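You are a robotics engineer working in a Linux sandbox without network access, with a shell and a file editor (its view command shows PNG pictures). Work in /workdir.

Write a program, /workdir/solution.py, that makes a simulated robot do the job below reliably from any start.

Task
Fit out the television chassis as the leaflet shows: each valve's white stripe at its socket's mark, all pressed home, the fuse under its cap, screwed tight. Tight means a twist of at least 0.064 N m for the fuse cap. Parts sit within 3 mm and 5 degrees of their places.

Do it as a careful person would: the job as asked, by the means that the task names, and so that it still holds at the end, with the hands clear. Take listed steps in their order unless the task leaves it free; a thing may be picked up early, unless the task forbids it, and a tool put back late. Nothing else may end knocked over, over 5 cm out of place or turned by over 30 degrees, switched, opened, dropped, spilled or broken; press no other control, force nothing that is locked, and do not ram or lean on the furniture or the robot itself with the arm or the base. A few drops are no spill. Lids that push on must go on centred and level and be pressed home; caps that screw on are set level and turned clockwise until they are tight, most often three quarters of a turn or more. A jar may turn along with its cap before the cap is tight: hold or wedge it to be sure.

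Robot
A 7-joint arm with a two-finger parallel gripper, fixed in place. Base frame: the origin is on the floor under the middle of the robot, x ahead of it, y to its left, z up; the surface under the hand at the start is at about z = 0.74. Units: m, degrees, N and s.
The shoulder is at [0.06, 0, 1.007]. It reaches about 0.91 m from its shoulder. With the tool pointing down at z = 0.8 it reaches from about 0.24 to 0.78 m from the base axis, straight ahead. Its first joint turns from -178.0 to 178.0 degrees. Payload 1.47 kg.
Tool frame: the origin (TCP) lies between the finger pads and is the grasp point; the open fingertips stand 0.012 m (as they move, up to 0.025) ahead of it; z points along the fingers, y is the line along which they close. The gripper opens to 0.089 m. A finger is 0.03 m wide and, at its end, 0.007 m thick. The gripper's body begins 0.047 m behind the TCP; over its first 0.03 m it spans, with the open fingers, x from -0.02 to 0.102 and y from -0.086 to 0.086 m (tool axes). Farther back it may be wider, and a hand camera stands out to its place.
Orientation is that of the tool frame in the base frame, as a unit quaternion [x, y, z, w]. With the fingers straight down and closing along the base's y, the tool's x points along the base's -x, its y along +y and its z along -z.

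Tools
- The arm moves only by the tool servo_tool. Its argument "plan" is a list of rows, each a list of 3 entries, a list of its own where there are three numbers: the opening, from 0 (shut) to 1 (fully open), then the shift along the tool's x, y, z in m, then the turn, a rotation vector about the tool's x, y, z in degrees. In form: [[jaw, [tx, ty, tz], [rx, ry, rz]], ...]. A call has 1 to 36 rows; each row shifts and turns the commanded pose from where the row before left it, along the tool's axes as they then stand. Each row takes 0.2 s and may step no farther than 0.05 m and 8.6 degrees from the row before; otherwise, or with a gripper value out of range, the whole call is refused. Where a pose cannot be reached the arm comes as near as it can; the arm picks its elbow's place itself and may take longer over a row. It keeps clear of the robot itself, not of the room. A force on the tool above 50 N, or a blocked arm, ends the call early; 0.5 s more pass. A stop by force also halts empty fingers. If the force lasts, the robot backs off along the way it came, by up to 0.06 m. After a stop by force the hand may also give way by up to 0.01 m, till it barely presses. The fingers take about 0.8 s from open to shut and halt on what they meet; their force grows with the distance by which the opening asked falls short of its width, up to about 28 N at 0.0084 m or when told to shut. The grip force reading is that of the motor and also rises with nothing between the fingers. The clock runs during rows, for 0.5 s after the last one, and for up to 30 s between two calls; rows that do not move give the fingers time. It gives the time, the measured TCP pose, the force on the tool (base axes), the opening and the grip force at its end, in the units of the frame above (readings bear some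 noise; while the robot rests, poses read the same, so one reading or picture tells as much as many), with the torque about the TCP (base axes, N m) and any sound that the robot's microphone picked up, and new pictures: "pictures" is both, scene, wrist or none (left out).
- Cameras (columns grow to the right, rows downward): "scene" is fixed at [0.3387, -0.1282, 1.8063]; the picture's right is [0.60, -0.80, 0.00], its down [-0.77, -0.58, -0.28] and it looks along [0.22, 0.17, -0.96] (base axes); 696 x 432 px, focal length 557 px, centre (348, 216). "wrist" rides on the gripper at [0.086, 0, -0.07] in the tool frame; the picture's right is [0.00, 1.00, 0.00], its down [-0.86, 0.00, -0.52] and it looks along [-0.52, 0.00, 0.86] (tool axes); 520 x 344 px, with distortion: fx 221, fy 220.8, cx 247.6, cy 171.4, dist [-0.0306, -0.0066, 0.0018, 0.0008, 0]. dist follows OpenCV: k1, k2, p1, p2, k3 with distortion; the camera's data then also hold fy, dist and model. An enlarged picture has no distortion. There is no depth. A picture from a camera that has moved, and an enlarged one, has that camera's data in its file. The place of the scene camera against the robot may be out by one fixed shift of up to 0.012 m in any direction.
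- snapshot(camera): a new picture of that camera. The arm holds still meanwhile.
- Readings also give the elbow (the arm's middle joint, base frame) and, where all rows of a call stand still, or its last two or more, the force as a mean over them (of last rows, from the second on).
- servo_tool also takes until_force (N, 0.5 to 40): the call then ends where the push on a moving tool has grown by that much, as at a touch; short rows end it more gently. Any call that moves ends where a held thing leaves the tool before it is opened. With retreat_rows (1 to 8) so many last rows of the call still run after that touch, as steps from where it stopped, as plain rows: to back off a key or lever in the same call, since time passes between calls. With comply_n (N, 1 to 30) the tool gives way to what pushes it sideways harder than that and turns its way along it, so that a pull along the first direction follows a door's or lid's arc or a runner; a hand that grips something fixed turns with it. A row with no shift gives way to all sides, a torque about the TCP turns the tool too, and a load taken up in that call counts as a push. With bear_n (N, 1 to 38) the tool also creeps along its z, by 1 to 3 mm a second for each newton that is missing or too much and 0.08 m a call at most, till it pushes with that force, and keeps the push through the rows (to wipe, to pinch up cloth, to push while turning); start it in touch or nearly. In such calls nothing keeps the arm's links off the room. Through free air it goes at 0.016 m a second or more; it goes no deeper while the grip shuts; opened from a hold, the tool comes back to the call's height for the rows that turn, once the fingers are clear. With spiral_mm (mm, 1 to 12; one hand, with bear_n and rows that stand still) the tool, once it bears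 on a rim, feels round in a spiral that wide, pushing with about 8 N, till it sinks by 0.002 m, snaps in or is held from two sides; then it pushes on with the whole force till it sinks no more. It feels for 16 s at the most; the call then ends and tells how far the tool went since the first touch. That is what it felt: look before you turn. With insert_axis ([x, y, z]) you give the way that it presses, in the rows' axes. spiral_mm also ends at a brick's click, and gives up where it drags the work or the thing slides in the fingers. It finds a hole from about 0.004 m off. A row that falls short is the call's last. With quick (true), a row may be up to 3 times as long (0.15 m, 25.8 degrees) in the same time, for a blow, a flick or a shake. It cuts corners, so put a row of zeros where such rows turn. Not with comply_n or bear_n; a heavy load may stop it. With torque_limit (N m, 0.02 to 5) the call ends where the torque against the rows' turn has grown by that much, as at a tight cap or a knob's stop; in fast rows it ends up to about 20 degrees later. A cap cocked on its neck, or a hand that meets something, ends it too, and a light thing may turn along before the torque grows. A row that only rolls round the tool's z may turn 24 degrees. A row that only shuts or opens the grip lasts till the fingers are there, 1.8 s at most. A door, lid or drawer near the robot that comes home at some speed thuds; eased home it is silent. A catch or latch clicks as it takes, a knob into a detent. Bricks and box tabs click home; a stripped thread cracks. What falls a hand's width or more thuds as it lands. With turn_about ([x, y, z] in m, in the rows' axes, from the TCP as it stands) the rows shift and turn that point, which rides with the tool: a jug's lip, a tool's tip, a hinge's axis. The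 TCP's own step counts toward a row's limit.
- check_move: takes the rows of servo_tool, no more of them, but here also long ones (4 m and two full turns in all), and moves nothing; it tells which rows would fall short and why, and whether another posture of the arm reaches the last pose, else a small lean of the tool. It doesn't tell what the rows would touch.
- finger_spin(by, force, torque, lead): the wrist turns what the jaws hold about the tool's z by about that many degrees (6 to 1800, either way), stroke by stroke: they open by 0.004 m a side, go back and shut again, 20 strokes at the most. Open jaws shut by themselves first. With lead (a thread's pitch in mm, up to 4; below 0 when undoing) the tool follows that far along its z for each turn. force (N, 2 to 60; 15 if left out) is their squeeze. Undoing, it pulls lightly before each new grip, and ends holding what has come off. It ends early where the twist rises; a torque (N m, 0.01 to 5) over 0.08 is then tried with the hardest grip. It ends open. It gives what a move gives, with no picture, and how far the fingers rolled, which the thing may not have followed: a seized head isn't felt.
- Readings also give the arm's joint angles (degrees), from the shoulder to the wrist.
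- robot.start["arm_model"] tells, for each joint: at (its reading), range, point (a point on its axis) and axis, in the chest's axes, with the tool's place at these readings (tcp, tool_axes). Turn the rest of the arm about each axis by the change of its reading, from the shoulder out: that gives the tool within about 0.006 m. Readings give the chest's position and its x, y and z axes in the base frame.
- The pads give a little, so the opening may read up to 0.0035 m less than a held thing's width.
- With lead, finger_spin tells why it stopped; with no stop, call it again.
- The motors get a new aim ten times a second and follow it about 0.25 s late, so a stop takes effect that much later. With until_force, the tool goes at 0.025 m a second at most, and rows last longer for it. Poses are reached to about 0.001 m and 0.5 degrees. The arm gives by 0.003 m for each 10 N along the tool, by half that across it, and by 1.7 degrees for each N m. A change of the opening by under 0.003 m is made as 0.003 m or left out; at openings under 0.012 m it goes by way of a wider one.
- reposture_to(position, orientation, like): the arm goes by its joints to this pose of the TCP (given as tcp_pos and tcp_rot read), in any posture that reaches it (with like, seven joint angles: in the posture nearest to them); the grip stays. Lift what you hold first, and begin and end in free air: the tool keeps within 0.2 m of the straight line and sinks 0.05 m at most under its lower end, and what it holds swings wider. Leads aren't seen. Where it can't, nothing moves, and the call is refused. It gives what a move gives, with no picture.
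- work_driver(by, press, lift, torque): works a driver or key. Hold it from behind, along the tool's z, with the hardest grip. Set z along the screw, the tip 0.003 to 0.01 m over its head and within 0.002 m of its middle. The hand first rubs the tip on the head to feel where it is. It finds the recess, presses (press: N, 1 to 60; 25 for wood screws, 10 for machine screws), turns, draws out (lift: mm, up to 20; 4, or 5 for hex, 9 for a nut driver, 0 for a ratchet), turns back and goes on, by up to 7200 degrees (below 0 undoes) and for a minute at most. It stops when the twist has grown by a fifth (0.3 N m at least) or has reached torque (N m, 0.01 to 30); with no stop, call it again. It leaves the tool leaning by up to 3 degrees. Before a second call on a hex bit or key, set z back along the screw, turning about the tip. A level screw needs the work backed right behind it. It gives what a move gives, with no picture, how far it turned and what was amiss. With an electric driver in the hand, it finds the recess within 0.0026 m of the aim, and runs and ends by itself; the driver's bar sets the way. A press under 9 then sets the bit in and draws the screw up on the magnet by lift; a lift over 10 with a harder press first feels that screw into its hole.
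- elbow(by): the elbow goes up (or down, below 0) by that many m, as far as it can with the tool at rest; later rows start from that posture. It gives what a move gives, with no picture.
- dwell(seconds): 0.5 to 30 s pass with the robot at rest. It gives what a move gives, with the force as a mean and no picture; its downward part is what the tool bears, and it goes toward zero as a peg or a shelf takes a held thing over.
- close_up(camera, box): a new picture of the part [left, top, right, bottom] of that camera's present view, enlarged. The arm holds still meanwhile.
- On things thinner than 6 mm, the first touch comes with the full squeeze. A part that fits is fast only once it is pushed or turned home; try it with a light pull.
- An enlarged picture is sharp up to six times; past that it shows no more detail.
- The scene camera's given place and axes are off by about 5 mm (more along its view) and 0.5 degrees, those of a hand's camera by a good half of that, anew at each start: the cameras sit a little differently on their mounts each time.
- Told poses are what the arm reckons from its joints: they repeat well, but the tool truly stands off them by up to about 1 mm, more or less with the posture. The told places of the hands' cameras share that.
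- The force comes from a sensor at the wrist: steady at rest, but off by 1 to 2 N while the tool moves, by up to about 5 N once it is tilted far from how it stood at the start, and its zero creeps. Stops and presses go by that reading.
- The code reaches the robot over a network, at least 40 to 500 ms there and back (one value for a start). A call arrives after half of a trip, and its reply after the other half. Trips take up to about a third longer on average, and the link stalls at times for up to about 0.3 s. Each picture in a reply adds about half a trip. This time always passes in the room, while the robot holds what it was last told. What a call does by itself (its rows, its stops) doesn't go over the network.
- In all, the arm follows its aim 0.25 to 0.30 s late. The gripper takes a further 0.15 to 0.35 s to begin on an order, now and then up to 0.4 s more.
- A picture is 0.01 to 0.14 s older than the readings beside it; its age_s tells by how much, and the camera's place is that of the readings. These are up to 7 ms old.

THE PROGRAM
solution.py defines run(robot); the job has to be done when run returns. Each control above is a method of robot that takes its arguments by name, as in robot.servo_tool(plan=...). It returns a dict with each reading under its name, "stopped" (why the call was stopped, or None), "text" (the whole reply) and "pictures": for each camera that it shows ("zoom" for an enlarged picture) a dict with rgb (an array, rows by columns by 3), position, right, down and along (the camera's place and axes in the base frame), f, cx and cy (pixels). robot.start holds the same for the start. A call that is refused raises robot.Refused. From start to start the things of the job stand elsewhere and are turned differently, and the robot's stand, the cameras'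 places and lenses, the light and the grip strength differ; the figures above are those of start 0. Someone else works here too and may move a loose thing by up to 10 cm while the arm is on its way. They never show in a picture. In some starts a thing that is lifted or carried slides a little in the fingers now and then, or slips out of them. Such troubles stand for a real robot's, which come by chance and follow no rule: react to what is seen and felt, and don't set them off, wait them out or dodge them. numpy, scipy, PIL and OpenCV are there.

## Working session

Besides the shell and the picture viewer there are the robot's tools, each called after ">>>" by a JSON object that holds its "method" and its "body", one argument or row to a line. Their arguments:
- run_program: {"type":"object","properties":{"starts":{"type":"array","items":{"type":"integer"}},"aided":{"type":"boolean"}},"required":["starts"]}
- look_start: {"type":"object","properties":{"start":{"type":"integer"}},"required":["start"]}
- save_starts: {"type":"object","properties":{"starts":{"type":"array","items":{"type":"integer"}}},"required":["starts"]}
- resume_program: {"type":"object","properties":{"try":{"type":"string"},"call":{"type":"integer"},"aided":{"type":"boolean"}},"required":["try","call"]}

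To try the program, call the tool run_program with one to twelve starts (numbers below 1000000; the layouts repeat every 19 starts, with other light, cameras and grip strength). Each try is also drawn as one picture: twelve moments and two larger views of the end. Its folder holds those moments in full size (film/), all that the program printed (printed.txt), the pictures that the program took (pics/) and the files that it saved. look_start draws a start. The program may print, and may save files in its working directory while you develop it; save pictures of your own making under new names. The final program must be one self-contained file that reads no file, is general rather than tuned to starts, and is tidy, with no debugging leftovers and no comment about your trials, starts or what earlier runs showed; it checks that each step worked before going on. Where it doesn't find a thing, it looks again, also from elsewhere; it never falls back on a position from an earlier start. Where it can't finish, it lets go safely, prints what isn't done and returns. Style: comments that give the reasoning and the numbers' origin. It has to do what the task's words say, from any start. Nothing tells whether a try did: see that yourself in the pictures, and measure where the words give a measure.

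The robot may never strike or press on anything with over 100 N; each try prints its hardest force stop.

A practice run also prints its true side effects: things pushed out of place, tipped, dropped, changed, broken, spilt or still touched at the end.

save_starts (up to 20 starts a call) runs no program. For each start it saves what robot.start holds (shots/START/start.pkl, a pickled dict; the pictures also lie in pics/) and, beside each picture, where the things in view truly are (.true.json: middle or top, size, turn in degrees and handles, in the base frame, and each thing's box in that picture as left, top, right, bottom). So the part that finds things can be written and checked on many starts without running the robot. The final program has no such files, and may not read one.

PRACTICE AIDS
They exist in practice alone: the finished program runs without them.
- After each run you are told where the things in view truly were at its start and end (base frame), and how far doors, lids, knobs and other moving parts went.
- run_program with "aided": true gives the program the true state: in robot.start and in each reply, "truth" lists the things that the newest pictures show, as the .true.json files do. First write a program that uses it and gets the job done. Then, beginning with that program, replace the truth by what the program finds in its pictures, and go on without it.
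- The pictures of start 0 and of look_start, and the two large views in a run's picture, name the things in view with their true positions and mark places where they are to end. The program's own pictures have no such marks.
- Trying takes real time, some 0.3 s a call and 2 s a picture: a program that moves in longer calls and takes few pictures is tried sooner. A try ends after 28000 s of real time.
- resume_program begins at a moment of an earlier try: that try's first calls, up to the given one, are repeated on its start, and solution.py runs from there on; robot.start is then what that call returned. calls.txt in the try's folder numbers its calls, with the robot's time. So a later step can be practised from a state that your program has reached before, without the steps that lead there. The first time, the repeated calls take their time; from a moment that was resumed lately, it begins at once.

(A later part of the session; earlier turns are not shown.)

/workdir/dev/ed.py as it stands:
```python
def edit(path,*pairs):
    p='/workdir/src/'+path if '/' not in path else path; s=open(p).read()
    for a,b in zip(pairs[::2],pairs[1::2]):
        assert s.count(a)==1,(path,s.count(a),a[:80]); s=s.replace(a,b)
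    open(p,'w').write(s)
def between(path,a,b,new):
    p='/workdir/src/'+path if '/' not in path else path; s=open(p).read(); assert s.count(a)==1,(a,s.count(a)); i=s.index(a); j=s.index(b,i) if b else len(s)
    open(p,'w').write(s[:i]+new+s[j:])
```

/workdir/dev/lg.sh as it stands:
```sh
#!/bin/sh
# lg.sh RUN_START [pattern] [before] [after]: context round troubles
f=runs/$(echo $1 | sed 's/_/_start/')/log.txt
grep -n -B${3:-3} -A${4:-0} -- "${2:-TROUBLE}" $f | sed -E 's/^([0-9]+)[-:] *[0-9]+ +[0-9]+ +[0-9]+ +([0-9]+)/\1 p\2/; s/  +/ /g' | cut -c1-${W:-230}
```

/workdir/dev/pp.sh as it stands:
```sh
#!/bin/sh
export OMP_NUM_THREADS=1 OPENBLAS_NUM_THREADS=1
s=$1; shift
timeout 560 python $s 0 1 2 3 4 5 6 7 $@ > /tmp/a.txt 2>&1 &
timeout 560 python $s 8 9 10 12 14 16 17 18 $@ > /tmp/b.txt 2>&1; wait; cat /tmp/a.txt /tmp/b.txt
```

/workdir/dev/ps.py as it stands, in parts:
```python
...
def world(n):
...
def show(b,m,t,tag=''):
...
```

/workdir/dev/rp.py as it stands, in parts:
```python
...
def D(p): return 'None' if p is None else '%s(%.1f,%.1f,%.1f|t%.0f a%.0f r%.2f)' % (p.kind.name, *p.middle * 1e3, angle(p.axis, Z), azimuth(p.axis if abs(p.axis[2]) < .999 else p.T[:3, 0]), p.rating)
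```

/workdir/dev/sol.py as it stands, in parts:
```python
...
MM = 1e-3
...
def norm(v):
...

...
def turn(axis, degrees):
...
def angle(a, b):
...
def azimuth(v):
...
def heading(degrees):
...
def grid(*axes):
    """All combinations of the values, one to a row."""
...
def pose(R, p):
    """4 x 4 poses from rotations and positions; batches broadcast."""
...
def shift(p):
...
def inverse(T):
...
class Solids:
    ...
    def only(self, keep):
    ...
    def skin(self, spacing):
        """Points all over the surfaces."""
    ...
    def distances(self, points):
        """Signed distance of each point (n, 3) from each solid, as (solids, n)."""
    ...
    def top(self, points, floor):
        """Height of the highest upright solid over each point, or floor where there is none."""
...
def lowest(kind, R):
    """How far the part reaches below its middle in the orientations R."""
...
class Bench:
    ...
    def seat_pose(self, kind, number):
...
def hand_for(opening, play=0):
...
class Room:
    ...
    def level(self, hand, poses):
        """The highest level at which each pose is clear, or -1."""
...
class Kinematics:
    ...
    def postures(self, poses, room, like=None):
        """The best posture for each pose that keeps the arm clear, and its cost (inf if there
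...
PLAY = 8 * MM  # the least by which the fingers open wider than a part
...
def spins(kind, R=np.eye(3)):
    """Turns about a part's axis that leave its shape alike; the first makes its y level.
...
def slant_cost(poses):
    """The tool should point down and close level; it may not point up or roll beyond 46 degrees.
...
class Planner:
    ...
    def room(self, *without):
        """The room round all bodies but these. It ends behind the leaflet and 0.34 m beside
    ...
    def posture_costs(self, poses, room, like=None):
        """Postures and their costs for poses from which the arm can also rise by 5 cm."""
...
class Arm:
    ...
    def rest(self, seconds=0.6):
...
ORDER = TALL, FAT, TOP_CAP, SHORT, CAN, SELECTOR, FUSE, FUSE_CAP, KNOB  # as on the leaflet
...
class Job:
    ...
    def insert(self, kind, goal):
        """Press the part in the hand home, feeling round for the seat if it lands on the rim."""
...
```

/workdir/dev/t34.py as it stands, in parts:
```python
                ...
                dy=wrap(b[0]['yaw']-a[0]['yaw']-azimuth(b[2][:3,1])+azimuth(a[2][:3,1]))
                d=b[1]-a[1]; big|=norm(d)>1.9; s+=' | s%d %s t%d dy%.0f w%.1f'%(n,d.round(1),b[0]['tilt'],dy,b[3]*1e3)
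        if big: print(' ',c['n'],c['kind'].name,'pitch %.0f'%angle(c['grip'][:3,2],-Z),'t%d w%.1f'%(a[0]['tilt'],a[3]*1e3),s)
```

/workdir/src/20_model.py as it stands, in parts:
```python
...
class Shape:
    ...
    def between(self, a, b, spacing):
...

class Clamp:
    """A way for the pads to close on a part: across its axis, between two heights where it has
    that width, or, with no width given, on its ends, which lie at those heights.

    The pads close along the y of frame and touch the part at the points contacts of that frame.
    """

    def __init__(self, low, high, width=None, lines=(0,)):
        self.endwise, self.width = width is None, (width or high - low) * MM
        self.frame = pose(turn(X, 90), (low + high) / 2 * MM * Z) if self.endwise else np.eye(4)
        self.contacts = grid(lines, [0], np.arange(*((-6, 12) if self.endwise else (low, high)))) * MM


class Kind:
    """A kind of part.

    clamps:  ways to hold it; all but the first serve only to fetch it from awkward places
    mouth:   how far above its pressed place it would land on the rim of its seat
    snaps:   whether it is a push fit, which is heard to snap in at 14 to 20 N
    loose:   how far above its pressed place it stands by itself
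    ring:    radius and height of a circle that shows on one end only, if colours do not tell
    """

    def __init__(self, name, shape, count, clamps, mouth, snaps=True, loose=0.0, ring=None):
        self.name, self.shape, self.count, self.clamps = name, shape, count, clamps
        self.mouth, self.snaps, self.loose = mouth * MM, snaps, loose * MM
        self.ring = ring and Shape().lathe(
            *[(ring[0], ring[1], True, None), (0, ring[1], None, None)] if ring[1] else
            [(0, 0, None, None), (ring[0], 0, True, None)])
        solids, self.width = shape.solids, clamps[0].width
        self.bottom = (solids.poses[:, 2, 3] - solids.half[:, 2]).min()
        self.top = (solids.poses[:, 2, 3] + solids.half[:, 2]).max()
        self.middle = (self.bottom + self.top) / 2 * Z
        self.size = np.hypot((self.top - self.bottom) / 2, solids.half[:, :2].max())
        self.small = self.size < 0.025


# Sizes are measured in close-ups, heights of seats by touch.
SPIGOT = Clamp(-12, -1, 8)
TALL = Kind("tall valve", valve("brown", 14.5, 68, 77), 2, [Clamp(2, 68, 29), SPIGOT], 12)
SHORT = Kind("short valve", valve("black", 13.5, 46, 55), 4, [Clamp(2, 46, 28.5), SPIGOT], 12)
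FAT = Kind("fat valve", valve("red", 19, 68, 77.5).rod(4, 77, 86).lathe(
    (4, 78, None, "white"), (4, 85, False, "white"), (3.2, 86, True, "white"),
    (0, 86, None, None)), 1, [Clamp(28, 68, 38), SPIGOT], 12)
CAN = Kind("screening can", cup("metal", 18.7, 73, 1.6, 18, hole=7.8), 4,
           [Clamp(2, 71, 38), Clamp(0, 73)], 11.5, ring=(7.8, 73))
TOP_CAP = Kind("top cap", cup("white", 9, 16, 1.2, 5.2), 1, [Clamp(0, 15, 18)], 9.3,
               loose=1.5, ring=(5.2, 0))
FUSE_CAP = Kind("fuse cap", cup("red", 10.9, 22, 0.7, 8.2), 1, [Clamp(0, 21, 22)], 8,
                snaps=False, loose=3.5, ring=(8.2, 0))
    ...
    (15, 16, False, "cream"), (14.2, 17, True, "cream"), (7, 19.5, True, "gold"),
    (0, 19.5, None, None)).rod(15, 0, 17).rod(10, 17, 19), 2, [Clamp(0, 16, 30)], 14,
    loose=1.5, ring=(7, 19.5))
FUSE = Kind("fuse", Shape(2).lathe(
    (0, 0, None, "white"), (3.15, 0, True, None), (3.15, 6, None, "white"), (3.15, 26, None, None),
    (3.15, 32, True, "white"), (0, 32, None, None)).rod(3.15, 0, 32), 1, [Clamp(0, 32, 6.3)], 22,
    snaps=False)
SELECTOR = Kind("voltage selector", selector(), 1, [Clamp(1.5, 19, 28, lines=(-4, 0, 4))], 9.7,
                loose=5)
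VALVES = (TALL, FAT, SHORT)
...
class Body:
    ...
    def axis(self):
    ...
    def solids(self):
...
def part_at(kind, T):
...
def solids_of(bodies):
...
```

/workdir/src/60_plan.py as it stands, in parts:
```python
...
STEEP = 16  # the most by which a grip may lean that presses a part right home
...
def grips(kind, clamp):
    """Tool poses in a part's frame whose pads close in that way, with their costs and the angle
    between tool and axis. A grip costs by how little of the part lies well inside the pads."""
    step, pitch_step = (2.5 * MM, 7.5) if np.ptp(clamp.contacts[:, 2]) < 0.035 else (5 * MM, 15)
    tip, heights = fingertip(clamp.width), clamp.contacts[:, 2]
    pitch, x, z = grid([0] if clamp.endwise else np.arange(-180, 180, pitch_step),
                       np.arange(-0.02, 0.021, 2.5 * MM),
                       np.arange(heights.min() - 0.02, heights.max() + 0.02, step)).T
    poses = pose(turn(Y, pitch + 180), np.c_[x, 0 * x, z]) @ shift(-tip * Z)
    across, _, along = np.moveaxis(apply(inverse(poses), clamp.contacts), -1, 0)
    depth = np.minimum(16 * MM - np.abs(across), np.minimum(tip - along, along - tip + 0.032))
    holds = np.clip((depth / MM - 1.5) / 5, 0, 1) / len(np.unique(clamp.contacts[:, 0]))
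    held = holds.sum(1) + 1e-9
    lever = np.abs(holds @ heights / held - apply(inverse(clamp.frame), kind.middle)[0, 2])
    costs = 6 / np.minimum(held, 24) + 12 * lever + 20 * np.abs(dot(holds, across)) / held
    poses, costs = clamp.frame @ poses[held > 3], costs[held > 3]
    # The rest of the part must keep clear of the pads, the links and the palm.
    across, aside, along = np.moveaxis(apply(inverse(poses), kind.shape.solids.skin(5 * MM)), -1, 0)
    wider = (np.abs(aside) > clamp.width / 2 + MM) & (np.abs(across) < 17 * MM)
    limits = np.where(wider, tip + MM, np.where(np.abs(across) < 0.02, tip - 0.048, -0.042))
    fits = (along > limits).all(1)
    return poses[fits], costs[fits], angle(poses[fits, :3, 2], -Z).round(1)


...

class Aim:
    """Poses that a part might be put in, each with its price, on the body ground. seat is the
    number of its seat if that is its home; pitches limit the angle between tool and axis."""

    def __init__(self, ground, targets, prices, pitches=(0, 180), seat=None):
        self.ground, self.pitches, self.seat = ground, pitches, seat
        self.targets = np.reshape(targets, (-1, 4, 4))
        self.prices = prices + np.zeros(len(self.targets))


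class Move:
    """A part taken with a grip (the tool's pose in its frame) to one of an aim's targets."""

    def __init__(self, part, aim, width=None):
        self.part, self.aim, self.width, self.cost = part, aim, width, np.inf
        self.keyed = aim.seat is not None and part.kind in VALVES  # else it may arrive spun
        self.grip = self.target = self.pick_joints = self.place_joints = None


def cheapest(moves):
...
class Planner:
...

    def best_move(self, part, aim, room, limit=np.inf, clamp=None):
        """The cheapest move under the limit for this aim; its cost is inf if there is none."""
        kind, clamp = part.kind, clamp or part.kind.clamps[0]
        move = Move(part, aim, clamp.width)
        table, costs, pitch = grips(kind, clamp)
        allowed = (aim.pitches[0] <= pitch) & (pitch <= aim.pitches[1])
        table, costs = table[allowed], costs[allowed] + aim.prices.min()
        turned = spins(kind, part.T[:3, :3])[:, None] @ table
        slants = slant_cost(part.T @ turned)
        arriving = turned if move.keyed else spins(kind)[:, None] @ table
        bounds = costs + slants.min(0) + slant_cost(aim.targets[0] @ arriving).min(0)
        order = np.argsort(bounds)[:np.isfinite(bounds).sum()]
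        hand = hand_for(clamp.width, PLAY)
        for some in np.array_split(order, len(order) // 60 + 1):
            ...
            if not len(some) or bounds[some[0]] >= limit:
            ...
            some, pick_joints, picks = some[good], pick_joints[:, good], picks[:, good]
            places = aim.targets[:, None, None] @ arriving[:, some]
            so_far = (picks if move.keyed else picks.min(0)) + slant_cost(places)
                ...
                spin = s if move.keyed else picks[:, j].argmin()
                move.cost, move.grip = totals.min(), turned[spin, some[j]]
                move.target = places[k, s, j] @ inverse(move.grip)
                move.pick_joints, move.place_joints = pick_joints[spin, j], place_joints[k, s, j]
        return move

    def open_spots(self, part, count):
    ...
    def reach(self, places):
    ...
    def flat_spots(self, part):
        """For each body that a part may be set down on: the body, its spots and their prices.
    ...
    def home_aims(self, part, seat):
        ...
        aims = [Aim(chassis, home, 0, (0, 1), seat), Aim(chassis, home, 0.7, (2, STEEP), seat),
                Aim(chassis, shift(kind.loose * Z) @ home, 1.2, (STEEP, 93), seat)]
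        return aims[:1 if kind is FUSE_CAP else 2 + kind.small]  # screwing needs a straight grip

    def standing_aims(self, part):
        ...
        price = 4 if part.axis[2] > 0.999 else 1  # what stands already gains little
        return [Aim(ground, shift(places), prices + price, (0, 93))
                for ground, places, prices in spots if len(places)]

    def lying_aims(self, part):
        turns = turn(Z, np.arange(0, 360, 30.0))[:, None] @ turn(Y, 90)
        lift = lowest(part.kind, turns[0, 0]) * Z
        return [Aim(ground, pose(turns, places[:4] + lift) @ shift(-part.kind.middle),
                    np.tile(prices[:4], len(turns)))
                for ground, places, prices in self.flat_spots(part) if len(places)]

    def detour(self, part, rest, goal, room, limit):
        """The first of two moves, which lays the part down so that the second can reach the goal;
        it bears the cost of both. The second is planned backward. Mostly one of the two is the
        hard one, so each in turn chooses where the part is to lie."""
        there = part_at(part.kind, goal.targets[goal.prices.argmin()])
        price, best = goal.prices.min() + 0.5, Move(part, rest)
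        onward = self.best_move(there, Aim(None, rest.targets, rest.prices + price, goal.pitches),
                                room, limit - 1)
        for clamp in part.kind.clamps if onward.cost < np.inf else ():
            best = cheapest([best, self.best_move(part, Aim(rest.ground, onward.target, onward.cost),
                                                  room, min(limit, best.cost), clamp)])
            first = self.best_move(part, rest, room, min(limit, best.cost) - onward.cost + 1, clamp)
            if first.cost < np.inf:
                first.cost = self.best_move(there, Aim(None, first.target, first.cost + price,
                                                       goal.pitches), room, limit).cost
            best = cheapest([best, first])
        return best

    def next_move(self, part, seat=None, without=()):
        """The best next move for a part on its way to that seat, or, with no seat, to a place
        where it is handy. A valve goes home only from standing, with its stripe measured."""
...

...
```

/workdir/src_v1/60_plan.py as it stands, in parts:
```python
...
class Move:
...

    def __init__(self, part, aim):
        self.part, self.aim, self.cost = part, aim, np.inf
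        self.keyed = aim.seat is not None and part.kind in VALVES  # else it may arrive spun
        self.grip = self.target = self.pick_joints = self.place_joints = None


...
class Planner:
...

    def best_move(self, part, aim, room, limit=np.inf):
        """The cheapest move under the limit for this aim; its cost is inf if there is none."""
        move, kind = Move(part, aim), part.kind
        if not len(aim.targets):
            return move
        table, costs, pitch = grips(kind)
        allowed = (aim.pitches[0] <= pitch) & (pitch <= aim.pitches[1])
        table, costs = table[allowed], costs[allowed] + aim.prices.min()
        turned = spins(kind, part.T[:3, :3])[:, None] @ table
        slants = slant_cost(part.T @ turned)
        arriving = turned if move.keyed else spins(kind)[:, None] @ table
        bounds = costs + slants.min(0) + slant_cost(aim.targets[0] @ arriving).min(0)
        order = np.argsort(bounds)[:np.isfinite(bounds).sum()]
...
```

```bash
cd /workdir; python3 - <<'E'
import sys; sys.path.insert(0,'dev')
from ed import *
between('20_model.py','class Clamp:','class Kind:','''class Clamp:
    """A way for the pads to close on a part: along the y of a frame in it, to that width. They
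    may touch it on lines at these x of the frame, from z = low to high. pitches are the angles
    about that y from which the tool may come."""

    def __init__(self, width, low, high, lines=(0,), frame=np.eye(4), pitches=None):
        self.width, self.frame = width * MM, frame
        self.contacts = grid(lines, [0], np.arange(low, high)) * MM
        self.step = 2.5 * MM if high - low < 35 else 5 * MM
        self.pitches = pitches or np.arange(-180, 180, 3 * self.step / MM)


def endwise(height):
    """The frame of a clamp that closes on a part's ends, which lie round that height."""
    return pose(turn(X, 90), height * MM * Z)


''')
edit('20_model.py','clamps:  ways to hold it; all but the first serve only to fetch it from awkward places','clamps:  ways to hold it, the usual one first',
'Clamp(-12, -1, 8)','Clamp(8, -12, -1)','Clamp(2, 68, 29)','Clamp(29, 2, 68)','Clamp(2, 46, 28.5)','Clamp(28.5, 2, 46)','Clamp(28, 68, 38)','Clamp(38, 28, 68)',
'[Clamp(2, 71, 38), Clamp(0, 73)], 11.5, ring=(7.8, 73))','[Clamp(38, 2, 71), Clamp(73, -6, 12, frame=endwise(36.5), pitches=[0])], 11.5,\n           ring=(7.8, 73))',
'Clamp(0, 15, 18)','Clamp(18, 0, 15)','Clamp(0, 21, 22)','Clamp(22, 0, 21)','Clamp(0, 16, 30)','Clamp(30, 0, 16)','Clamp(0, 32, 6.3)','Clamp(6.3, 0, 32)',
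'''[Clamp(1.5, 19, 28, lines=(-4, 0, 4))], 9.7,
                loose=5)''','''[
    Clamp(28, 1.5, 19, lines=(-4, 0, 4)), Clamp(30, -8, 9, frame=endwise(5)),
    Clamp(14, 1.5, 19, lines=(-9, 0, 9), frame=pose(turn(Z, 90), 0 * Z))], 9.7, loose=5)''')
edit('60_plan.py','''    step, pitch_step = (2.5 * MM, 7.5) if np.ptp(clamp.contacts[:, 2]) < 0.035 else (5 * MM, 15)
''','','''    pitch, x, z = grid([0] if clamp.endwise else np.arange(-180, 180, pitch_step),
                       np.arange(-0.02, 0.021, 2.5 * MM),
                       np.arange(heights.min() - 0.02, heights.max() + 0.02, step)).T
''','''    pitch, x, z = grid(clamp.pitches, np.arange(-0.02, 0.021, 2.5 * MM),
                       np.arange(heights.min() - 0.02, heights.max() + 0.02, clamp.step)).T
''','''    def best_move(self, part, aim, room, limit=np.inf, clamp=None):
        """The cheapest move under the limit for this aim; its cost is inf if there is none."""
        kind, clamp = part.kind, clamp or part.kind.clamps[0]
        move = Move(part, aim, clamp.width)
        table, costs, pitch = grips(kind, clamp)
''','''    def best_move(self, part, aim, room, limit=np.inf):
        """The cheapest move under the limit for this aim; its cost is inf if there is none."""
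        move = Move(part, aim)
        for clamp in part.kind.clamps:
            self.improve(move, clamp, room, limit)
        return move

    def improve(self, move, clamp, room, limit):
        """Try a clamp's grips for a move, in the order of the least that they can cost."""
        part, aim, kind = move.part, move.aim, move.part.kind
        table, costs, pitch = grips(kind, clamp)
''','''    def __init__(self, part, aim, width=None):
        self.part, self.aim, self.width, self.cost = part, aim, width, np.inf
''','''    def __init__(self, part, aim):
        self.part, self.aim, self.cost = part, aim, np.inf
''','self.grip = self.target = self.pick_joints','self.grip = self.width = self.target = self.pick_joints',
'move.cost, move.grip = totals.min(), turned[spin, some[j]]','move.cost, move.grip, move.width = totals.min(), turned[spin, some[j]], clamp.width',
'''place_joints[k, s, j]
        return move
''','''place_joints[k, s, j]
''')
between('60_plan.py','    def lying_aims','    def next_move','''    def lying_aims(self, part):
        """Lying at any heading; the selector can do so on its broad or its narrow side."""
        for side in [turn(Y, 90), turn(X, 90)][:1 + (part.kind is SELECTOR)]:
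            turns = turn(Z, np.arange(0, 360, 30.0))[:, None] @ side
            lift = lowest(part.kind, side) * Z
            for ground, places, prices in self.flat_spots(part):
                if len(places):
                    yield Aim(ground, pose(turns, places[:4] + lift) @ shift(-part.kind.middle),
                              np.tile(prices[:4], len(turns)))

    def detour(self, part, rest, goal, room, limit):
        """The first of two moves, which lays the part down so that the second can reach the goal;
        it bears the cost of both. The second is planned backward. Mostly one of the two is the
        hard one, so each in turn chooses where the part is to lie."""
        there, price = part_at(part.kind, goal.targets[goal.prices.argmin()]), goal.prices.min() + 0.5
        onward = self.best_move(there, Aim(None, rest.targets, rest.prices + price, goal.pitches),
                                room, limit - 1)
        if onward.cost == np.inf:
            return onward
        fitted = self.best_move(part, Aim(rest.ground, onward.target, onward.cost), room, limit)
        first = self.best_move(part, rest, room, min(limit, fitted.cost) - onward.cost + 1)
        if first.cost < np.inf:
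            first.cost = self.best_move(there, Aim(None, first.target, first.cost + price,
                                                   goal.pitches), room, limit).cost
        return cheapest([fitted, first])

''')
E
./build.sh; dev/pp.sh dev/ps.py voltage_selector top_cap fuse_cap knob; grep -E "fuse" runs/018_start10/log.txt runs/018_start33/log.txt | cut -c1-220
```

```text
layout 0
  top        (741,-185| 85) -> chassis 0    t  0 (632,85) cost 6.04 w18 pitch  89 tilt  6/89 roll  4 [55  6 59] [ 53 -69 118] 7s
  NONE voltage selector(724.5,-303.9,751.6|t89 a-3 r0.00) r 0.731 7s
  moves 4 15s
layout 1
  selector   (450,-121| 99) -> table   None t 89 (326,-332) cost 9.34 w28 pitch  97 tilt 18/ 7 roll 18 [150  52  13] [141  15  22] 8s
  selector   (331,-332| 89) -> chassis 0    t  0 (500,134) cost 5.60 w28 pitch  22 tilt 67/22 roll  0 [ 76 -30 106] [149 -39   8] 2s
  moves 7 13s
layout 2
  selector   (564,-382| 90) -> chassis 0    t  0 (500,34) cost 7.61 w28 pitch  45 tilt 45/45 roll  1 [ 91 -58  55] [ 148 -166   13] 4s
  moves 5 6s
layout 3
  top        (762,-193|180) -> table   None t 89 (387,-248) cost 11.47 w18 pitch 165 tilt 15/75 roll  0 [ 67 -14  46] [105  50  91] 19s
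  top        (391,-241| 89) -> chassis 0    t  0 (632,85) cost 6.07 w18 pitch  89 tilt  0/89 roll  0 [141   0  27] [ 54 -69 118] 8s
  selector   (725,-277| 89) -> rack    None t 89 (595,393) cost 8.56 w28 pitch  82 tilt  6/ 7 roll  0 [55  4 57] [85 -1 43] 5s
  selector   (591,390| 89) -> chassis 0    t  0 (500,135) cost 5.33 w28 pitch  22 tilt 67/22 roll  0 [119  11 -59] [149 -40   8] 1s
  moves 6 33s
layout 4
  NONE voltage selector(696.0,-303.1,751.2|t92 a-13 r0.00) r 0.704 6s
  moves 4 8s
layout 5
  selector   (738,-270| 96) -> table   None t 89 (326,-331) cost 9.31 w28 pitch 104 tilt  8/14 roll  1 [48  2 57] [142  36  19] 5s
  selector   (331,-331| 89) -> chassis 0    t  0 (500,135) cost 5.60 w28 pitch  22 tilt 67/22 roll  0 [ 75 -30 106] [149 -40   8] 2s
  moves 7 12s
layout 6
  selector   (488,-297|103) -> table   None t 89 (326,-331) cost 8.49 w28 pitch  89 tilt 13/ 0 roll  1 [105  13  51] [137   0  28] 7s
  selector   (331,-331| 89) -> chassis 0    t  0 (500,135) cost 5.60 w28 pitch  22 tilt 67/22 roll  0 [ 75 -30 106] [149 -40   8] 2s
  moves 6 10s
layout 7
  top        (745,-232| 90) -> rack    None t 89 (527,307) cost 8.71 w18 pitch 104 tilt 14/14 roll  0 [67 11 43] [ 97 -14  57] 17s
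  top        (527,299| 89) -> chassis 0    t  0 (632,85) cost 5.59 w18 pitch  82 tilt  7/82 roll  0 [113  10  36] [ 58 -64 113] 6s
  selector   (580,-256| 91) -> chassis 0    t  0 (500,135) cost 7.07 w28 pitch  29 tilt 61/30 roll  0 [107 -79 -57] [147 -82   5] 3s
  moves 7 29s
layout 8
  selector   (686,-409| 89) -> table   None t 89 (361,-276) cost 11.17 w28 pitch  59 tilt 29/30 roll  0 [ 37 -32  66] [117  20  62] 4s
  selector   (361,-281| 89) -> chassis 0    t  0 (500,35) cost 5.60 w28 pitch  15 tilt 74/14 roll  0 [ 65  29 116] [114   1  61] 2s
  moves 6 8s
layout 9
  selector   (630,-212| 89) -> table   None t 89 (406,-222) cost 7.99 w30 pitch  90 tilt  2/ 0 roll  0 [96  1 43] [139   0  27] 7s
  selector   (411,-222| 89) -> chassis 0    t  0 (550,184) cost 5.39 w28 pitch  22 tilt 67/22 roll  0 [ 63 -19 115] [136 -35  13] 1s
  moves 6 10s
layout 10
  selector   (589,-291| 91) -> table   None t 89 (363,-276) cost 8.24 w28 pitch  90 tilt  1/ 0 roll  0 [96  0 43] [140   0  27] 4s
  selector   (363,-281| 89) -> chassis 0    t  0 (502,35) cost 5.59 w28 pitch  15 tilt 74/15 roll  0 [ 65  30 116] [113   1  61] 2s
  moves 6 7s
layout 12
  selector   (461,-148| 90) -> chassis 0    t  0 (501,135) cost 6.35 w28 pitch  22 tilt 68/22 roll  0 [144  97  66] [149 -39   8] 3s
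  moves 5 4s
layout 14
  selector   (620,-247| 88) -> table   None t 89 (381,-257) cost 7.61 w30 pitch  90 tilt  1/ 0 roll  1 [89  1 50] [140   0  27] 6s
  selector   (381,-262| 89) -> chassis 0    t  0 (550,84) cost 5.57 w28 pitch  22 tilt 67/22 roll  0 [ 80  29 104] [144 -26   6] 2s
  moves 6 9s
layout 16
  selector   (590,-327| 91) -> table   None t 89 (365,-287) cost 8.82 w30 pitch  90 tilt  1/ 0 roll  1 [91  0 45] [137   0  28] 6s
  selector   (362,-292| 89) -> chassis 0    t  0 (501,84) cost 5.67 w28 pitch  15 tilt 74/15 roll  0 [94 45 97] [112   2  61] 2s
  moves 6 10s
layout 17
  selector   (628,-303| 90) -> rack    None t 89 (596,393) cost 8.65 w30 pitch  90 tilt  8/ 7 roll  0 [69  7 63] [75  9 55] 8s
  selector   (592,391| 89) -> chassis 0    t  0 (501,136) cost 5.33 w28 pitch  22 tilt 67/22 roll  0 [118  11 -59] [149 -40   8] 1s
  fusecap    (430,-285| 90) -> table   None t  0 (332,-360) cost 4.88 w22 pitch  75 tilt 15/75 roll  0 [140  36  14] [ 58 -35 117] 6s
  moves 7 17s
layout 18
  selector   (610,-222| 91) -> chassis 0    t  0 (550,135) cost 6.12 w28 pitch  29 tilt 61/30 roll  0 [130 -24 -59] [138 -76   5] 3s
  moves 5 4s
runs/018_start10/log.txt: 253  174  109   35  recognise s2 3 fuse cap(493.0,-358.3,760.1|t2 a98 r0.56) => fuse cap(493.1,-358.3,759.9|t0 a-91 r0.53) T-
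runs/018_start33/log.txt: 276  166  117   38  recognise s3 3 fuse cap(511.6,-282.6,759.2|t0 a64 r0.63) => fuse cap(511.5,-282.6,758.9|t0 a5 r0.53) T-
```

```bash
cd /workdir; cat > dev/t41.py <<'E'
from ps import *
for n in (0,4):
    b,P=world(n); kind=SELECTOR
    for k in ORDER[:ORDER.index(kind)]:
        for s,p in enumerate([p for p in b.parts if p.kind is k]): p.T=b.seat_pose(k,s); p.seat=s
    part=[p for p in b.parts if p.kind is kind][0]; room=P.room(part); print(part.T[:3,:3],part.middle*1e3,'block',b.block.T[:3,3]*1e3,azimuth(b.block.T[:3,0]),'mat',b.mat.T[:3,3]*1e3,[ (D(p)) for p in b.parts if norm(p.middle-part.middle)<.1])
    for c in kind.clamps:
        table,costs,pitch=grips(kind,c); hand=hand_for(c.width,PLAY); A=(part.T@spins(kind)[:,None]@table).reshape(-1,4,4); A=A[np.isfinite(slant_cost(A))]
        if not len(A): continue
        l=room.level(hand,A); j,pc=P.posture_costs(A,room); j2,pc2=P.kinematics.postures(A,room)
        print(c.width,len(A),'clear',(l>=0).sum(),'reach',np.isfinite(pc).sum(),np.isfinite(pc2).sum(),'both',((l>=0)&np.isfinite(pc)).sum(),((l>=0)&np.isfinite(pc2)).sum(), angle(A[l>=0,:3,2],-Z).round().tolist()[::10])
E
python3 dev/t41.py
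```

```text
[[ 0.04  0.03  1.  ]
 [ 0.31  0.95 -0.04]
 [-0.95  0.31  0.03]] [ 724.55 -303.91  751.62] block [ 656.6  -260.07  761.82] 0.1632678800756995 mat [591.89  74.99 747.82] ['fuse(686.7,-260.4,764.0|t0 a1 r0.00)', 'voltage selector(724.5,-303.9,751.6|t89 a-3 r0.00)']
0.028 6588 clear 28 reach 2554 2560 both 0 0 [20.0, 18.0, 18.0]
0.03 5846 clear 123 reach 1242 1281 both 55 70 [34.0, 27.0, 12.0, 5.0, 3.0, 11.0, 34.0, 27.0, 19.0, 5.0, 3.0, 11.0, 41.0]
[[ 0.04  0.22  0.97]
 [ 0.34  0.91 -0.22]
 [-0.94  0.34 -0.04]] [ 695.99 -303.06  751.19] block [ 656.58 -258.69  762.05] 0.006691064636608486 mat [591.8   74.99 748.05] ['voltage selector(696.0,-303.1,751.2|t92 a-13 r0.00)', 'fuse(687.1,-258.6,764.0|t0 a7 r0.00)']
0.028 6588 clear 0 reach 2958 2964 both 0 0 []
0.03 6111 clear 29 reach 1526 1594 both 20 20 [18.0, 13.0, 10.0]
```

```bash
cd /workdir; python3 - <<'E'
import sys; sys.path.insert(0,'dev')
from ed import *
between('60_plan.py','class Aim:','class Move:','''class Aim:
    """Poses that a part might be put in, each with its price, on the body ground. seat is the
    number of its seat if that is its home; pitches limit the angle between tool and axis; the
    part may be let go as much as slack above the pose."""

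    def __init__(self, ground, targets, prices, pitches=(0, 180), seat=None, slack=0.0):
        self.ground, self.pitches, self.seat, self.slack = ground, pitches, seat, slack
        self.targets = np.reshape(targets, (-1, 4, 4))
        self.prices = prices + np.zeros(len(self.targets))


''')
edit('60_plan.py','places = aim.targets[:, None, None] @ arriving[:, some]','places = shift(aim.slack * Z) @ aim.targets[:, None, None] @ arriving[:, some]',
'move.target = places[k, s, j] @ inverse(move.grip)','move.target = aim.targets[k] @ arriving[s, some[j]] @ inverse(move.grip)',
'Aim(chassis, shift(kind.loose * Z) @ home, 1.2, (STEEP, 93), seat)]','Aim(chassis, home, 1.2, (STEEP, 93), seat, kind.loose)]',
'Aim(ground, shift(places), prices + price, (0, 93))','Aim(ground, shift(places), prices + price, (0, 93), slack=MM)',
'np.tile(prices[:4], len(turns)))','np.tile(prices[:4], len(turns)), slack=4 * MM)',
'''        there, price = part_at(part.kind, goal.targets[goal.prices.argmin()]), goal.prices.min() + 0.5
''','''        there = part_at(part.kind, shift(goal.slack * Z) @ goal.targets[goal.prices.argmin()])
        price = goal.prices.min() + 0.5
''',
'''        fitted = self.best_move(part, Aim(rest.ground, onward.target, onward.cost), room, limit)
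''','''        fitted = self.best_move(part, Aim(rest.ground, onward.target, onward.cost, slack=rest.slack),
                                room, limit)
''',
'''    pitch, x, z = grid(clamp.pitches, np.arange(-0.02, 0.021, 2.5 * MM),
''','''    sideways = np.array([2, 3.5, 5, 7.5, 10, 12.5, 15, 20]) * MM  # finer for shallow grips
    pitch, x, z = grid(clamp.pitches, np.r_[-sideways, 0, sideways],
''')
edit('20_model.py','''[Clamp(6.3, 0, 32)], 22,
    snaps=False)''','''[Clamp(6.3, 0, 32)], 22,
    snaps=False, loose=8)''','''9.3,
               loose=1.5,''','''9.3,
               loose=3,''')
E
./build.sh; cat > dev/ps2.py <<'E'
# random disturbances: a part is moved by up to 10 cm to a free place / dropped lying anywhere
from ps import *
rng=np.random.default_rng(int(sys.argv[1])); t0=time.time(); bad=0; n=0
while time.time()-t0<float(sys.argv[2]):
    lay=rng.choice(list(L)); b,P=world(lay); kind=ORDER[rng.integers(len(ORDER))]
    for k in ORDER[:ORDER.index(kind)]:
        for s,p in enumerate([p for p in b.parts if p.kind is k]): p.T=b.seat_pose(k,s); p.seat=s
    ps=[p for p in b.parts if p.kind is kind]
    if not ps: continue
    for s,p in enumerate(ps[1:]): p.T=b.seat_pose(kind,s); p.seat=s
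    part=ps[0]; seat=kind.count-1; drop=rng.random()<.5
    for _ in range(100):
        if drop:
            R=turn(Z,rng.uniform(0,360))@turn(Y,90); xy=part.middle+(b.seat_pose(kind,seat)[:3,3]-part.middle)*rng.random()+rng.normal(0,.04,3)
        else:
            R=turn(Z,rng.uniform(-40,40))@part.T[:3,:3]; xy=part.middle+heading(rng.uniform(0,360))*rng.uniform(.03,.1)
            if abs(R[2,2])<.9: R=turn(Z,azimuth(R[:,2]))@turn(Y,90)
            else: R=turn(Y,180*(R[2,2]<0))
        g=solids_of([b.mat,b.rack,b.block,b.chassis]).only([0,1,2,3]).top(xy[None],b.table.T[2,3])[0]
        q=part_at(kind,pose(R,[*xy[:2],g+lowest(kind,R)])@shift(-kind.middle))
        gap=b.solids(part).distances(q.solids.skin(.005)).min()
        if gap>-.0005 and P.reach(q.middle)<.88: break
    else: continue
    part.T=q.T; n+=1; log=[]
    for i in range(5):
        part.keyed=part.axis[2]>.999; t=time.time(); m=P.next_move(part,seat)
        if m.cost==np.inf:
            bad+=1; print('NONE lay',lay,'drop' if drop else 'moved',i,D(part),'r %.3f'%P.reach(part.middle),'near %.0f'%(1e3*b.solids(part,b.table,b.mat).distances(part.solids.skin(.005)+.002*Z).min()),flush=True); break
        if kind is FUSE and drop: show(b,m,time.time()-t)
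        part.T=m.target
        if m.aim.seat is not None: break
    else: print('LOOP',lay,D(q))
print(n,'cases',bad,'bad')
E
export OMP_NUM_THREADS=1 OPENBLAS_NUM_THREADS=1; python3 dev/ps.py 0 4 voltage_selector; (python3 dev/ps2.py 1 420 > /tmp/a.txt 2>&1 &  python3 dev/ps2.py 2 420 > /tmp/b.txt 2>&1; wait); cat /tmp/a.txt /tmp/b.txt
```

```text
layout 0
  selector   (724,-303| 88) -> table   None t 89 (359,-297) cost 8.51 w30 pitch  90 tilt 34/37 roll  1 [ 61 -41  55] [135  57  45] 9s
  selector   (361,-301| 89) -> chassis 0    t  0 (500,135) cost 3.92 w14 pitch  59 tilt 30/60 roll  0 [102   5  73] [ 95 -41  91] 0s
  moves 2 9s
layout 4
  selector   (695,-303| 92) -> rack    None t 89 (596,392) cost 8.94 w30 pitch  90 tilt 10/30 roll  2 [ 49 -11  66] [74 34 61] 7s
  selector   (591,390| 89) -> chassis 0    t  0 (500,135) cost 5.33 w28 pitch  22 tilt 67/22 roll  0 [119  11 -59] [149 -40   8] 1s
  moves 2 8s
NONE lay 9 drop 0 top cap(631.8,92.2,793.6|t90 a-130 r0.00) r 0.579 near 2
NONE lay 1 drop 0 fuse(675.2,-215.4,751.6|t90 a143 r0.00) r 0.652 near 10
NONE lay 5 drop 0 top cap(652.6,-112.1,756.4|t90 a26 r0.00) r 0.603 near 12
NONE lay 18 drop 0 short valve(606.7,193.1,798.5|t90 a113 r0.00) r 0.580 near 2
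NONE lay 0 moved 0 top cap(751.4,-96.7,748.8|t90 a-17 r0.00) r 0.698 near 17
NONE lay 9 moved 0 fat valve(720.0,539.2,758.6|t90 a145 r0.00) r 0.852 near 47
NONE lay 17 drop 0 fuse(535.6,129.2,787.2|t90 a75 r0.00) r 0.493 near 2
NONE lay 9 drop 0 fuse(562.8,-34.1,787.7|t90 a161 r0.00) r 0.504 near 2
NONE lay 6 drop 0 voltage selector(497.1,-9.2,791.4|t90 a104 r0.00) r 0.437 near 0
NONE lay 10 moved 0 fuse(650.1,-242.3,751.3|t90 a-6 r0.00) r 0.638 near 24
NONE lay 12 drop 0 fuse(588.1,-52.9,787.9|t90 a113 r0.00) r 0.531 near 2
NONE lay 1 drop 0 fuse(441.2,131.9,743.6|t90 a118 r0.00) r 0.403 near 20
NONE lay 0 drop 0 screening can(654.9,114.5,803.5|t90 a-46 r0.00) r 0.606 near 2
NONE lay 8 drop 0 top cap(652.0,-76.6,793.2|t90 a-112 r0.00) r 0.597 near 2
78 cases 14 bad
NONE lay 2 drop 0 top cap(675.3,-115.8,756.7|t90 a156 r0.00) r 0.626 near 3
NONE lay 2 drop 0 fuse(606.7,8.6,787.9|t90 a115 r0.00) r 0.547 near 2
NONE lay 12 drop 0 top cap(681.7,-100.8,756.8|t90 a140 r0.00) r 0.630 near 10
NONE lay 1 moved 0 top cap(668.2,-127.9,756.5|t0 a0 r0.00) r 0.622 near -0
NONE lay 10 moved 0 fuse(531.7,-214.7,751.3|t90 a40 r0.00) r 0.518 near 13
NONE lay 12 drop 0 fuse(537.3,30.5,787.9|t90 a-27 r0.00) r 0.478 near 2
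NONE lay 14 drop 0 fuse cap(589.2,124.5,794.9|t90 a73 r0.00) r 0.544 near 2
NONE lay 9 drop 0 screening can(740.2,10.2,766.3|t90 a80 r0.00) r 0.680 near 4
NONE lay 14 drop 0 short valve(659.2,-4.2,798.5|t90 a-156 r0.00) r 0.599 near 2
NONE lay 14 moved 0 fat valve(831.6,411.1,758.0|t90 a113 r0.00) r 0.874 near 62
NONE lay 5 drop 0 fuse(604.9,-6.0,787.5|t90 a-29 r0.00) r 0.545 near -0
NONE lay 7 moved 0 top cap(840.7,-221.0,748.6|t90 a14 r0.00) r 0.811 near 13
82 cases 12 bad
```

```bash
cd /workdir; grep -H TROUBLE runs/01[3-6]_*/log.txt | cut -c1-190; W=230 dev/lg.sh 016_12 "has left" 5 3 | head -40
```

```text
runs/015_start12/log.txt: 300  668  511  123 TROUBLE s44 the fat valve has slid too far in the fingers 
runs/015_start12/log.txt: 432  949  730  153 TROUBLE s68 the top cap is not right in its seat 
runs/015_start12/log.txt: 436  960  740  156 TROUBLE s70 the top cap has gone 
runs/015_start12/log.txt: 523 1196  942  215 TROUBLE s84 no free way for the arm 
runs/015_start12/log.txt: 524 1198  943  215 TROUBLE s85 no free way for the arm 
runs/015_start12/log.txt: 524 1200  944  215 TROUBLE s86 no free way for the arm 
runs/015_start12/log.txt: 525 1202  945  215 TROUBLE s87 no free way for the arm 
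runs/015_start12/log.txt: 525 1204  946  215 TROUBLE s88 no free way for the arm 
runs/015_start12/log.txt: 526 1205  947  215 TROUBLE s89 no free way for the arm 
runs/015_start12/log.txt: 526 1207  948  215 TROUBLE s90 no free way for the arm 
runs/015_start12/log.txt: 527 1209  949  215 TROUBLE s91 no free way for the arm 
runs/015_start12/log.txt: 528 1211  950  215 TROUBLE s92 no free way for the arm 
runs/015_start12/log.txt: 528 1213  951  215 TROUBLE s93 no free way for the arm 
runs/015_start12/log.txt: 529 1214  952  215 TROUBLE s94 no free way for the arm 
runs/015_start7/log.txt: 278  610  473  113 TROUBLE s43 stopped in row 5: the force on the tool changed by as much as was asked; the commanded pose now lies on the row's line, as far along a
runs/015_start7/log.txt: 443  937  718  149 TROUBLE s73 the top cap is not right in its seat 
runs/015_start7/log.txt: 447  949  728  152 TROUBLE s75 the top cap has gone 
runs/015_start7/log.txt: 455  968  747  158 TROUBLE s77 no free way for the arm 
runs/015_start7/log.txt: 455  970  748  158 TROUBLE s78 no free way for the arm 
runs/015_start7/log.txt: 456  972  749  158 TROUBLE s79 no free way for the arm 
runs/015_start7/log.txt: 456  974  750  158 TROUBLE s80 no free way for the arm 
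runs/015_start7/log.txt: 457  976  751  158 TROUBLE s81 no free way for the arm 
runs/015_start7/log.txt: 457  978  752  158 TROUBLE s82 no free way for the arm 
runs/015_start7/log.txt: 458  979  753  158 TROUBLE s83 no free way for the arm 
runs/015_start7/log.txt: 459  981  754  158 TROUBLE s84 no free way for the arm 
runs/015_start7/log.txt: 459  983  755  158 TROUBLE s85 no free way for the arm 
runs/015_start7/log.txt: 460  985  756  158 TROUBLE s86 no free way for the arm 
runs/016_start1/log.txt: 401  597  475   92 TROUBLE s25 the tall valve does not find its seat 
runs/016_start1/log.txt: 642 1079  861  162 TROUBLE s74 stopped in row 2: the force on the tool passed its limit at 50 N (the readings are from after the stop); the commanded pose is now the
runs/016_start1/log.txt: 708 1191  950  174 TROUBLE s83 the short valve is not right in its seat 
runs/016_start1/log.txt:1200 1997 1588  290 TROUBLE s166 the fingers met something on the way to the voltage selector 
runs/016_start1/log.txt:1400 2303 1833  317 TROUBLE s186 the arm was blocked; the commanded pose is now the measured one 
runs/016_start1/log.txt:1445 2383 1891  322 TROUBLE s190 the force on the tool passed its limit at 50 N (the readings are from after the stop); the commanded pose is now the measured one 
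runs/016_start1/log.txt:1492 2465 1954  329 TROUBLE s196 the fuse cap does not come down freely 
runs/016_start1/log.txt:1538 2549 2018  336 TROUBLE s202 the fuse cap does not come down freely 
runs/016_start1/log.txt:1540 2552 2020  336 TROUBLE s203 the arm was blocked; the commanded pose is now the measured one 
runs/016_start1/log.txt:1559 2593 2057  347 TROUBLE s207 the fuse cap has gone 
runs/016_start12/log.txt: 836 1455 1147  240 TROUBLE s132 no way to grip a screening can 
runs/016_start12/log.txt:1020 1809 1400  298 TROUBLE s174 the voltage selector has left the fingers 
runs/016_start12/log.txt:1071 1907 1471  318 TROUBLE s185 the voltage selector has left the fingers 
runs/016_start4/log.txt: 140  254  217   71 TROUBLE s0 mat, rack, block or leaflet are not in sight 
runs/016_start5/log.txt: 334  569  435  113 TROUBLE s44 no way to grip a fat valve 
runs/016_start5/log.txt: 344  585  445  116 TROUBLE s50 no way to grip a fat valve 
runs/016_start5/log.txt: 353  600  455  119 TROUBLE s56 no way to grip a fat valve 
runs/016_start5/log.txt: 363  615  465  122 TROUBLE s62 no way to grip a fat valve 
runs/016_start5/log.txt: 373  630  475  125 TROUBLE s68 no way to grip a fat valve 
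runs/016_start5/log.txt: 383  645  485  128 TROUBLE s74 no way to grip a fat valve 
runs/016_start5/log.txt: 392  660  495  131 TROUBLE s80 no way to grip a fat valve 
runs/016_start5/log.txt: 402  675  505  134 TROUBLE s86 no way to grip a fat valve 
runs/016_start5/log.txt: 411  690  515  137 TROUBLE s92 no way to grip a fat valve 
runs/016_start5/log.txt: 422  705  525  140 TROUBLE s98 no way to grip a fat valve 
runs/016_start5/log.txt: 434  720  535  143 TROUBLE s104 no way to grip a fat valve 
runs/016_start5/log.txt: 444  735  545  146 TROUBLE s110 no way to grip a fat valve 
runs/016_start6/log.txt: 648 1228  839  190 TROUBLE s95 no way to grip a short valve 
runs/016_start6/log.txt: 657 1246  849  193 TROUBLE s101 no way to grip a short valve 
runs/016_start6/log.txt: 667 1263  859  196 TROUBLE s107 no way to grip a short valve 
runs/016_start6/log.txt: 677 1282  869  199 TROUBLE s113 no way to grip a short valve 
runs/016_start6/log.txt: 686 1299  879  202 TROUBLE s119 no way to grip a short valve 
runs/016_start6/log.txt: 696 1317  889  205 TROUBLE s125 no way to grip a short valve 
runs/016_start6/log.txt: 707 1335  899  208 TROUBLE s131 no way to grip a short valve 
runs/016_start6/log.txt: 719 1353  909  211 TROUBLE s137 no way to grip a short valve 
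runs/016_start6/log.txt: 731 1371  919  214 TROUBLE s143 no way to grip a short valve 
runs/016_start6/log.txt: 742 1389  929  217 TROUBLE s149 no way to grip a short valve 
runs/016_start6/log.txt: 753 1407  939  220 TROUBLE s155 no way to grip a short valve 
runs/016_start6/log.txt: 765 1425  949  223 TROUBLE s161 no way to grip a short valve 
runs/016_start7/log.txt: 377  627  488  119 TROUBLE s45 no free way for the arm 
runs/016_start7/log.txt: 378  629  489  119 TROUBLE s46 no free way for the arm 
runs/016_start7/log.txt: 378  631  490  119 TROUBLE s47 no free way for the arm 
runs/016_start7/log.txt: 379  633  491  119 TROUBLE s48 no free way for the arm 
runs/016_start7/log.txt: 380  634  492  119 TROUBLE s49 no free way for the arm 
runs/016_start7/log.txt: 381  636  493  119 TROUBLE s50 no free way for the arm 
runs/016_start7/log.txt: 382  638  494  119 TROUBLE s51 no free way for the arm 
runs/016_start7/log.txt: 382  640  495  119 TROUBLE s52 no free way for the arm 
runs/016_start7/log.txt: 383  642  496  119 TROUBLE s53 no free way for the arm 
runs/016_start7/log.txt: 384  644  497  119 TROUBLE s54 no free way for the arm 
runs/016_start7/log.txt: 385  646  498  119 TROUBLE s55 no free way for the arm 
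214 p293 press 2.5:-0 1.6:2 lat 0.7 off [ 0.6 -0.4]
215 p296 recognise s171 3 voltage selector(332.6,-361.9,746.8|t90 a0 r0.66) => voltage selector(333.4,-361.7,747.3|t92 a0 r0.71) T[-0.4 -0.3 -0.3] t90 y90.0
216 p296 plan s172 voltage selector(333.4,-361.7,747.3|t92 a0 r0.71) -> table None t90 [ 362.6 -296.9 746.8] cost 7.88 pitch 90 tilt 2/0 roll 0 [-52 18 0 130 -2 33 -50] [-45 13 0 137 0 28 44] 2.9s
217 p298 picked s173 w 27.9 corr [0. 0.1 0. ]
218 p298 ! reposture_to None the held thing left the tool; the commanded pose is now the measured one [0.8, -0.7, 0.2]
219 p298 TROUBLE s174 the voltage selector has left the fingers 
220 p303 collect s175
221 p306 recognise s176 3 voltage selector(344.3,-339.6,748.4|t90 a-32 r0.66) => voltage selector(344.3,-339.8,747.4|t92 a-32 r0.63) T[-0.3 0.8 -0.4] t90 y57.0
222 p306 collected; missing []
--
228 p313 press 2.0:-0 1.2:2 lat 0.4 off [-0. -0.2]
229 p316 recognise s182 3 voltage selector(362.6,-301.9,746.8|t90 a-90 r0.63) => voltage selector(362.9,-301.1,747.6|t92 a-90 r0.66) T[-0.9 0.1 -0.6] t90 y0.0
230 p316 plan s183 voltage selector(362.9,-301.1,747.6|t92 a-90 r0.66) -> table None t90 [ 327.6 -361.9 746.8] cost 7.99 pitch 90 tilt 2/0 roll 0 [-45 14 0 135 3 31 42] [-52 17 0 131 0 30 -52] 2.9s
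231 p318 picked s184 w 27.9 corr [ 0.1 -0.1 0. ]
232 p318 ! reposture_to None the held thing left the tool; the commanded pose is now the measured one [0.3, -1.1, 0.3]
233 p318 TROUBLE s185 the voltage selector has left the fingers 
234 p323 collect s186
235 p326 recognise s187 3 voltage selector(331.4,-361.5,749.1|t96 a2 r0.60) => voltage selector(332.1,-361.6,747.3|t92 a3 r0.74) T[-1.1 0.6 -0.3] t90 y93.0
236 p326 collected; missing []
```

```bash
cd /workdir; sed -i 's/big|=norm(d)>1.9;/big|=norm(d)>1.9 or (abs(dy)>3 and a[0]["tilt"]<5 and b[0]["tilt"]<5);/; s/for run in (.016_1.,/for run in ("015_12","015_7","016_1",/' dev/t34.py; python3 dev/t34.py 2>&1 | cut -c1-260; grep -E "stripe|picked| slid" runs/016_start1/log.txt | head -12 | cut -c1-200
```

```text
015_12 6
015_7 8
016_1 28
  21 tall valve pitch 0 t0 w28.8  | s22 [ 0.2 -0.1 -0. ] t0 dy9 w28.4 | s24 [ 0.9  0.3 -0. ] t0 dy9 w28.4
  49 fat valve pitch 60 t90 w36.8  | s50 [-6.  -0.1  1.9] t0 dy45 w36.8 | s51 [-5.7 -0.6  2.5] t0 dy45 w36.8
  77 short valve pitch 0 t0 w26.4  | s78 [0.8 0.6 0.3] t0 dy8 w26.0 | s80 [-0.1  0.4  0.9] t0 dy8 w26.0
  193 fuse cap pitch 75 t89 w22.4  | s194 [-1.7 -0.3 -0.2] t1 dy35 w22.4 | s195 [-2.2  0.  -0.2] t1 dy35 w22.4
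016_12 28
016_7 4
  36 fat valve pitch 120 t90 w38.1  | s37 [1.8 0.5 0.7] t93 dy-17 w37.1 | s38 [0.9 0.7 0.1] t92 dy-10 w37.1
  41 fat valve pitch 75 t90 w38.1  | s42 [ 9.6  0.8 -7.4] t61 dy62 w36.8 | s43 [ 9.9  1.  -7.8] t61 dy62 w36.8 | s44 [ 9.6  0.9 -7.5] t61 dy62 w36.8
016_5 3
016_6 10
 225  381  294   87  stripe yaw -140.2 T[ 0.7  0.6 -1.3] t0 y-140.0
 231  396  303   89  picked s21 w 28.8 corr [ 0.1 -0.1  0. ]
 235  403  309   90  slid s22 True tall valve(632.7,-66.9,869.4|t0 a-0 r0.00) T[-0.7  0.9 -5.4] t0 y-81.0
 237  406  312   92  slid s24 False tall valve(632.3,-67.1,845.4|t0 a-0 r0.00) T[-0.3  0.1 -5.4] t0 y-81.0
 424  636  506   96  stripe yaw -129.3 T[ 0.7  0.2 -1.1] t0 y-129.0
 431  650  515   98  picked s28 w 28.0 corr [ 0.1 -0.1  0. ]
 435  657  521   99  slid s29 False tall valve(632.5,-66.9,865.5|t0 a-0 r0.00) T[ 0.5 -0.1 -1.5] t0 y-90.0
 437  659  524  101  slid s31 False tall valve(631.8,-67.1,845.0|t0 a-0 r0.00) T[ 0.2  0.1 -1. ] t0 y-90.0
 474  725  577  108  stripe yaw -20.0 T[ 0.5  0.6 -2.7] t0 y-20.0
 479  738  585  110  picked s36 w 28.8 corr [-0.   0.4  0. ]
 482  745  591  111  slid s37 False tall valve(632.5,0.4,864.8|t0 a-0 r0.00) T[ 0.5 -0.4 -2.8] t0 y-90.0
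 485  748  594  113  slid s39 False tall valve(631.5,-0.9,844.8|t0 a-0 r0.00) T[ 0.5 -0.1 -1.8] t0 y-90.0
```

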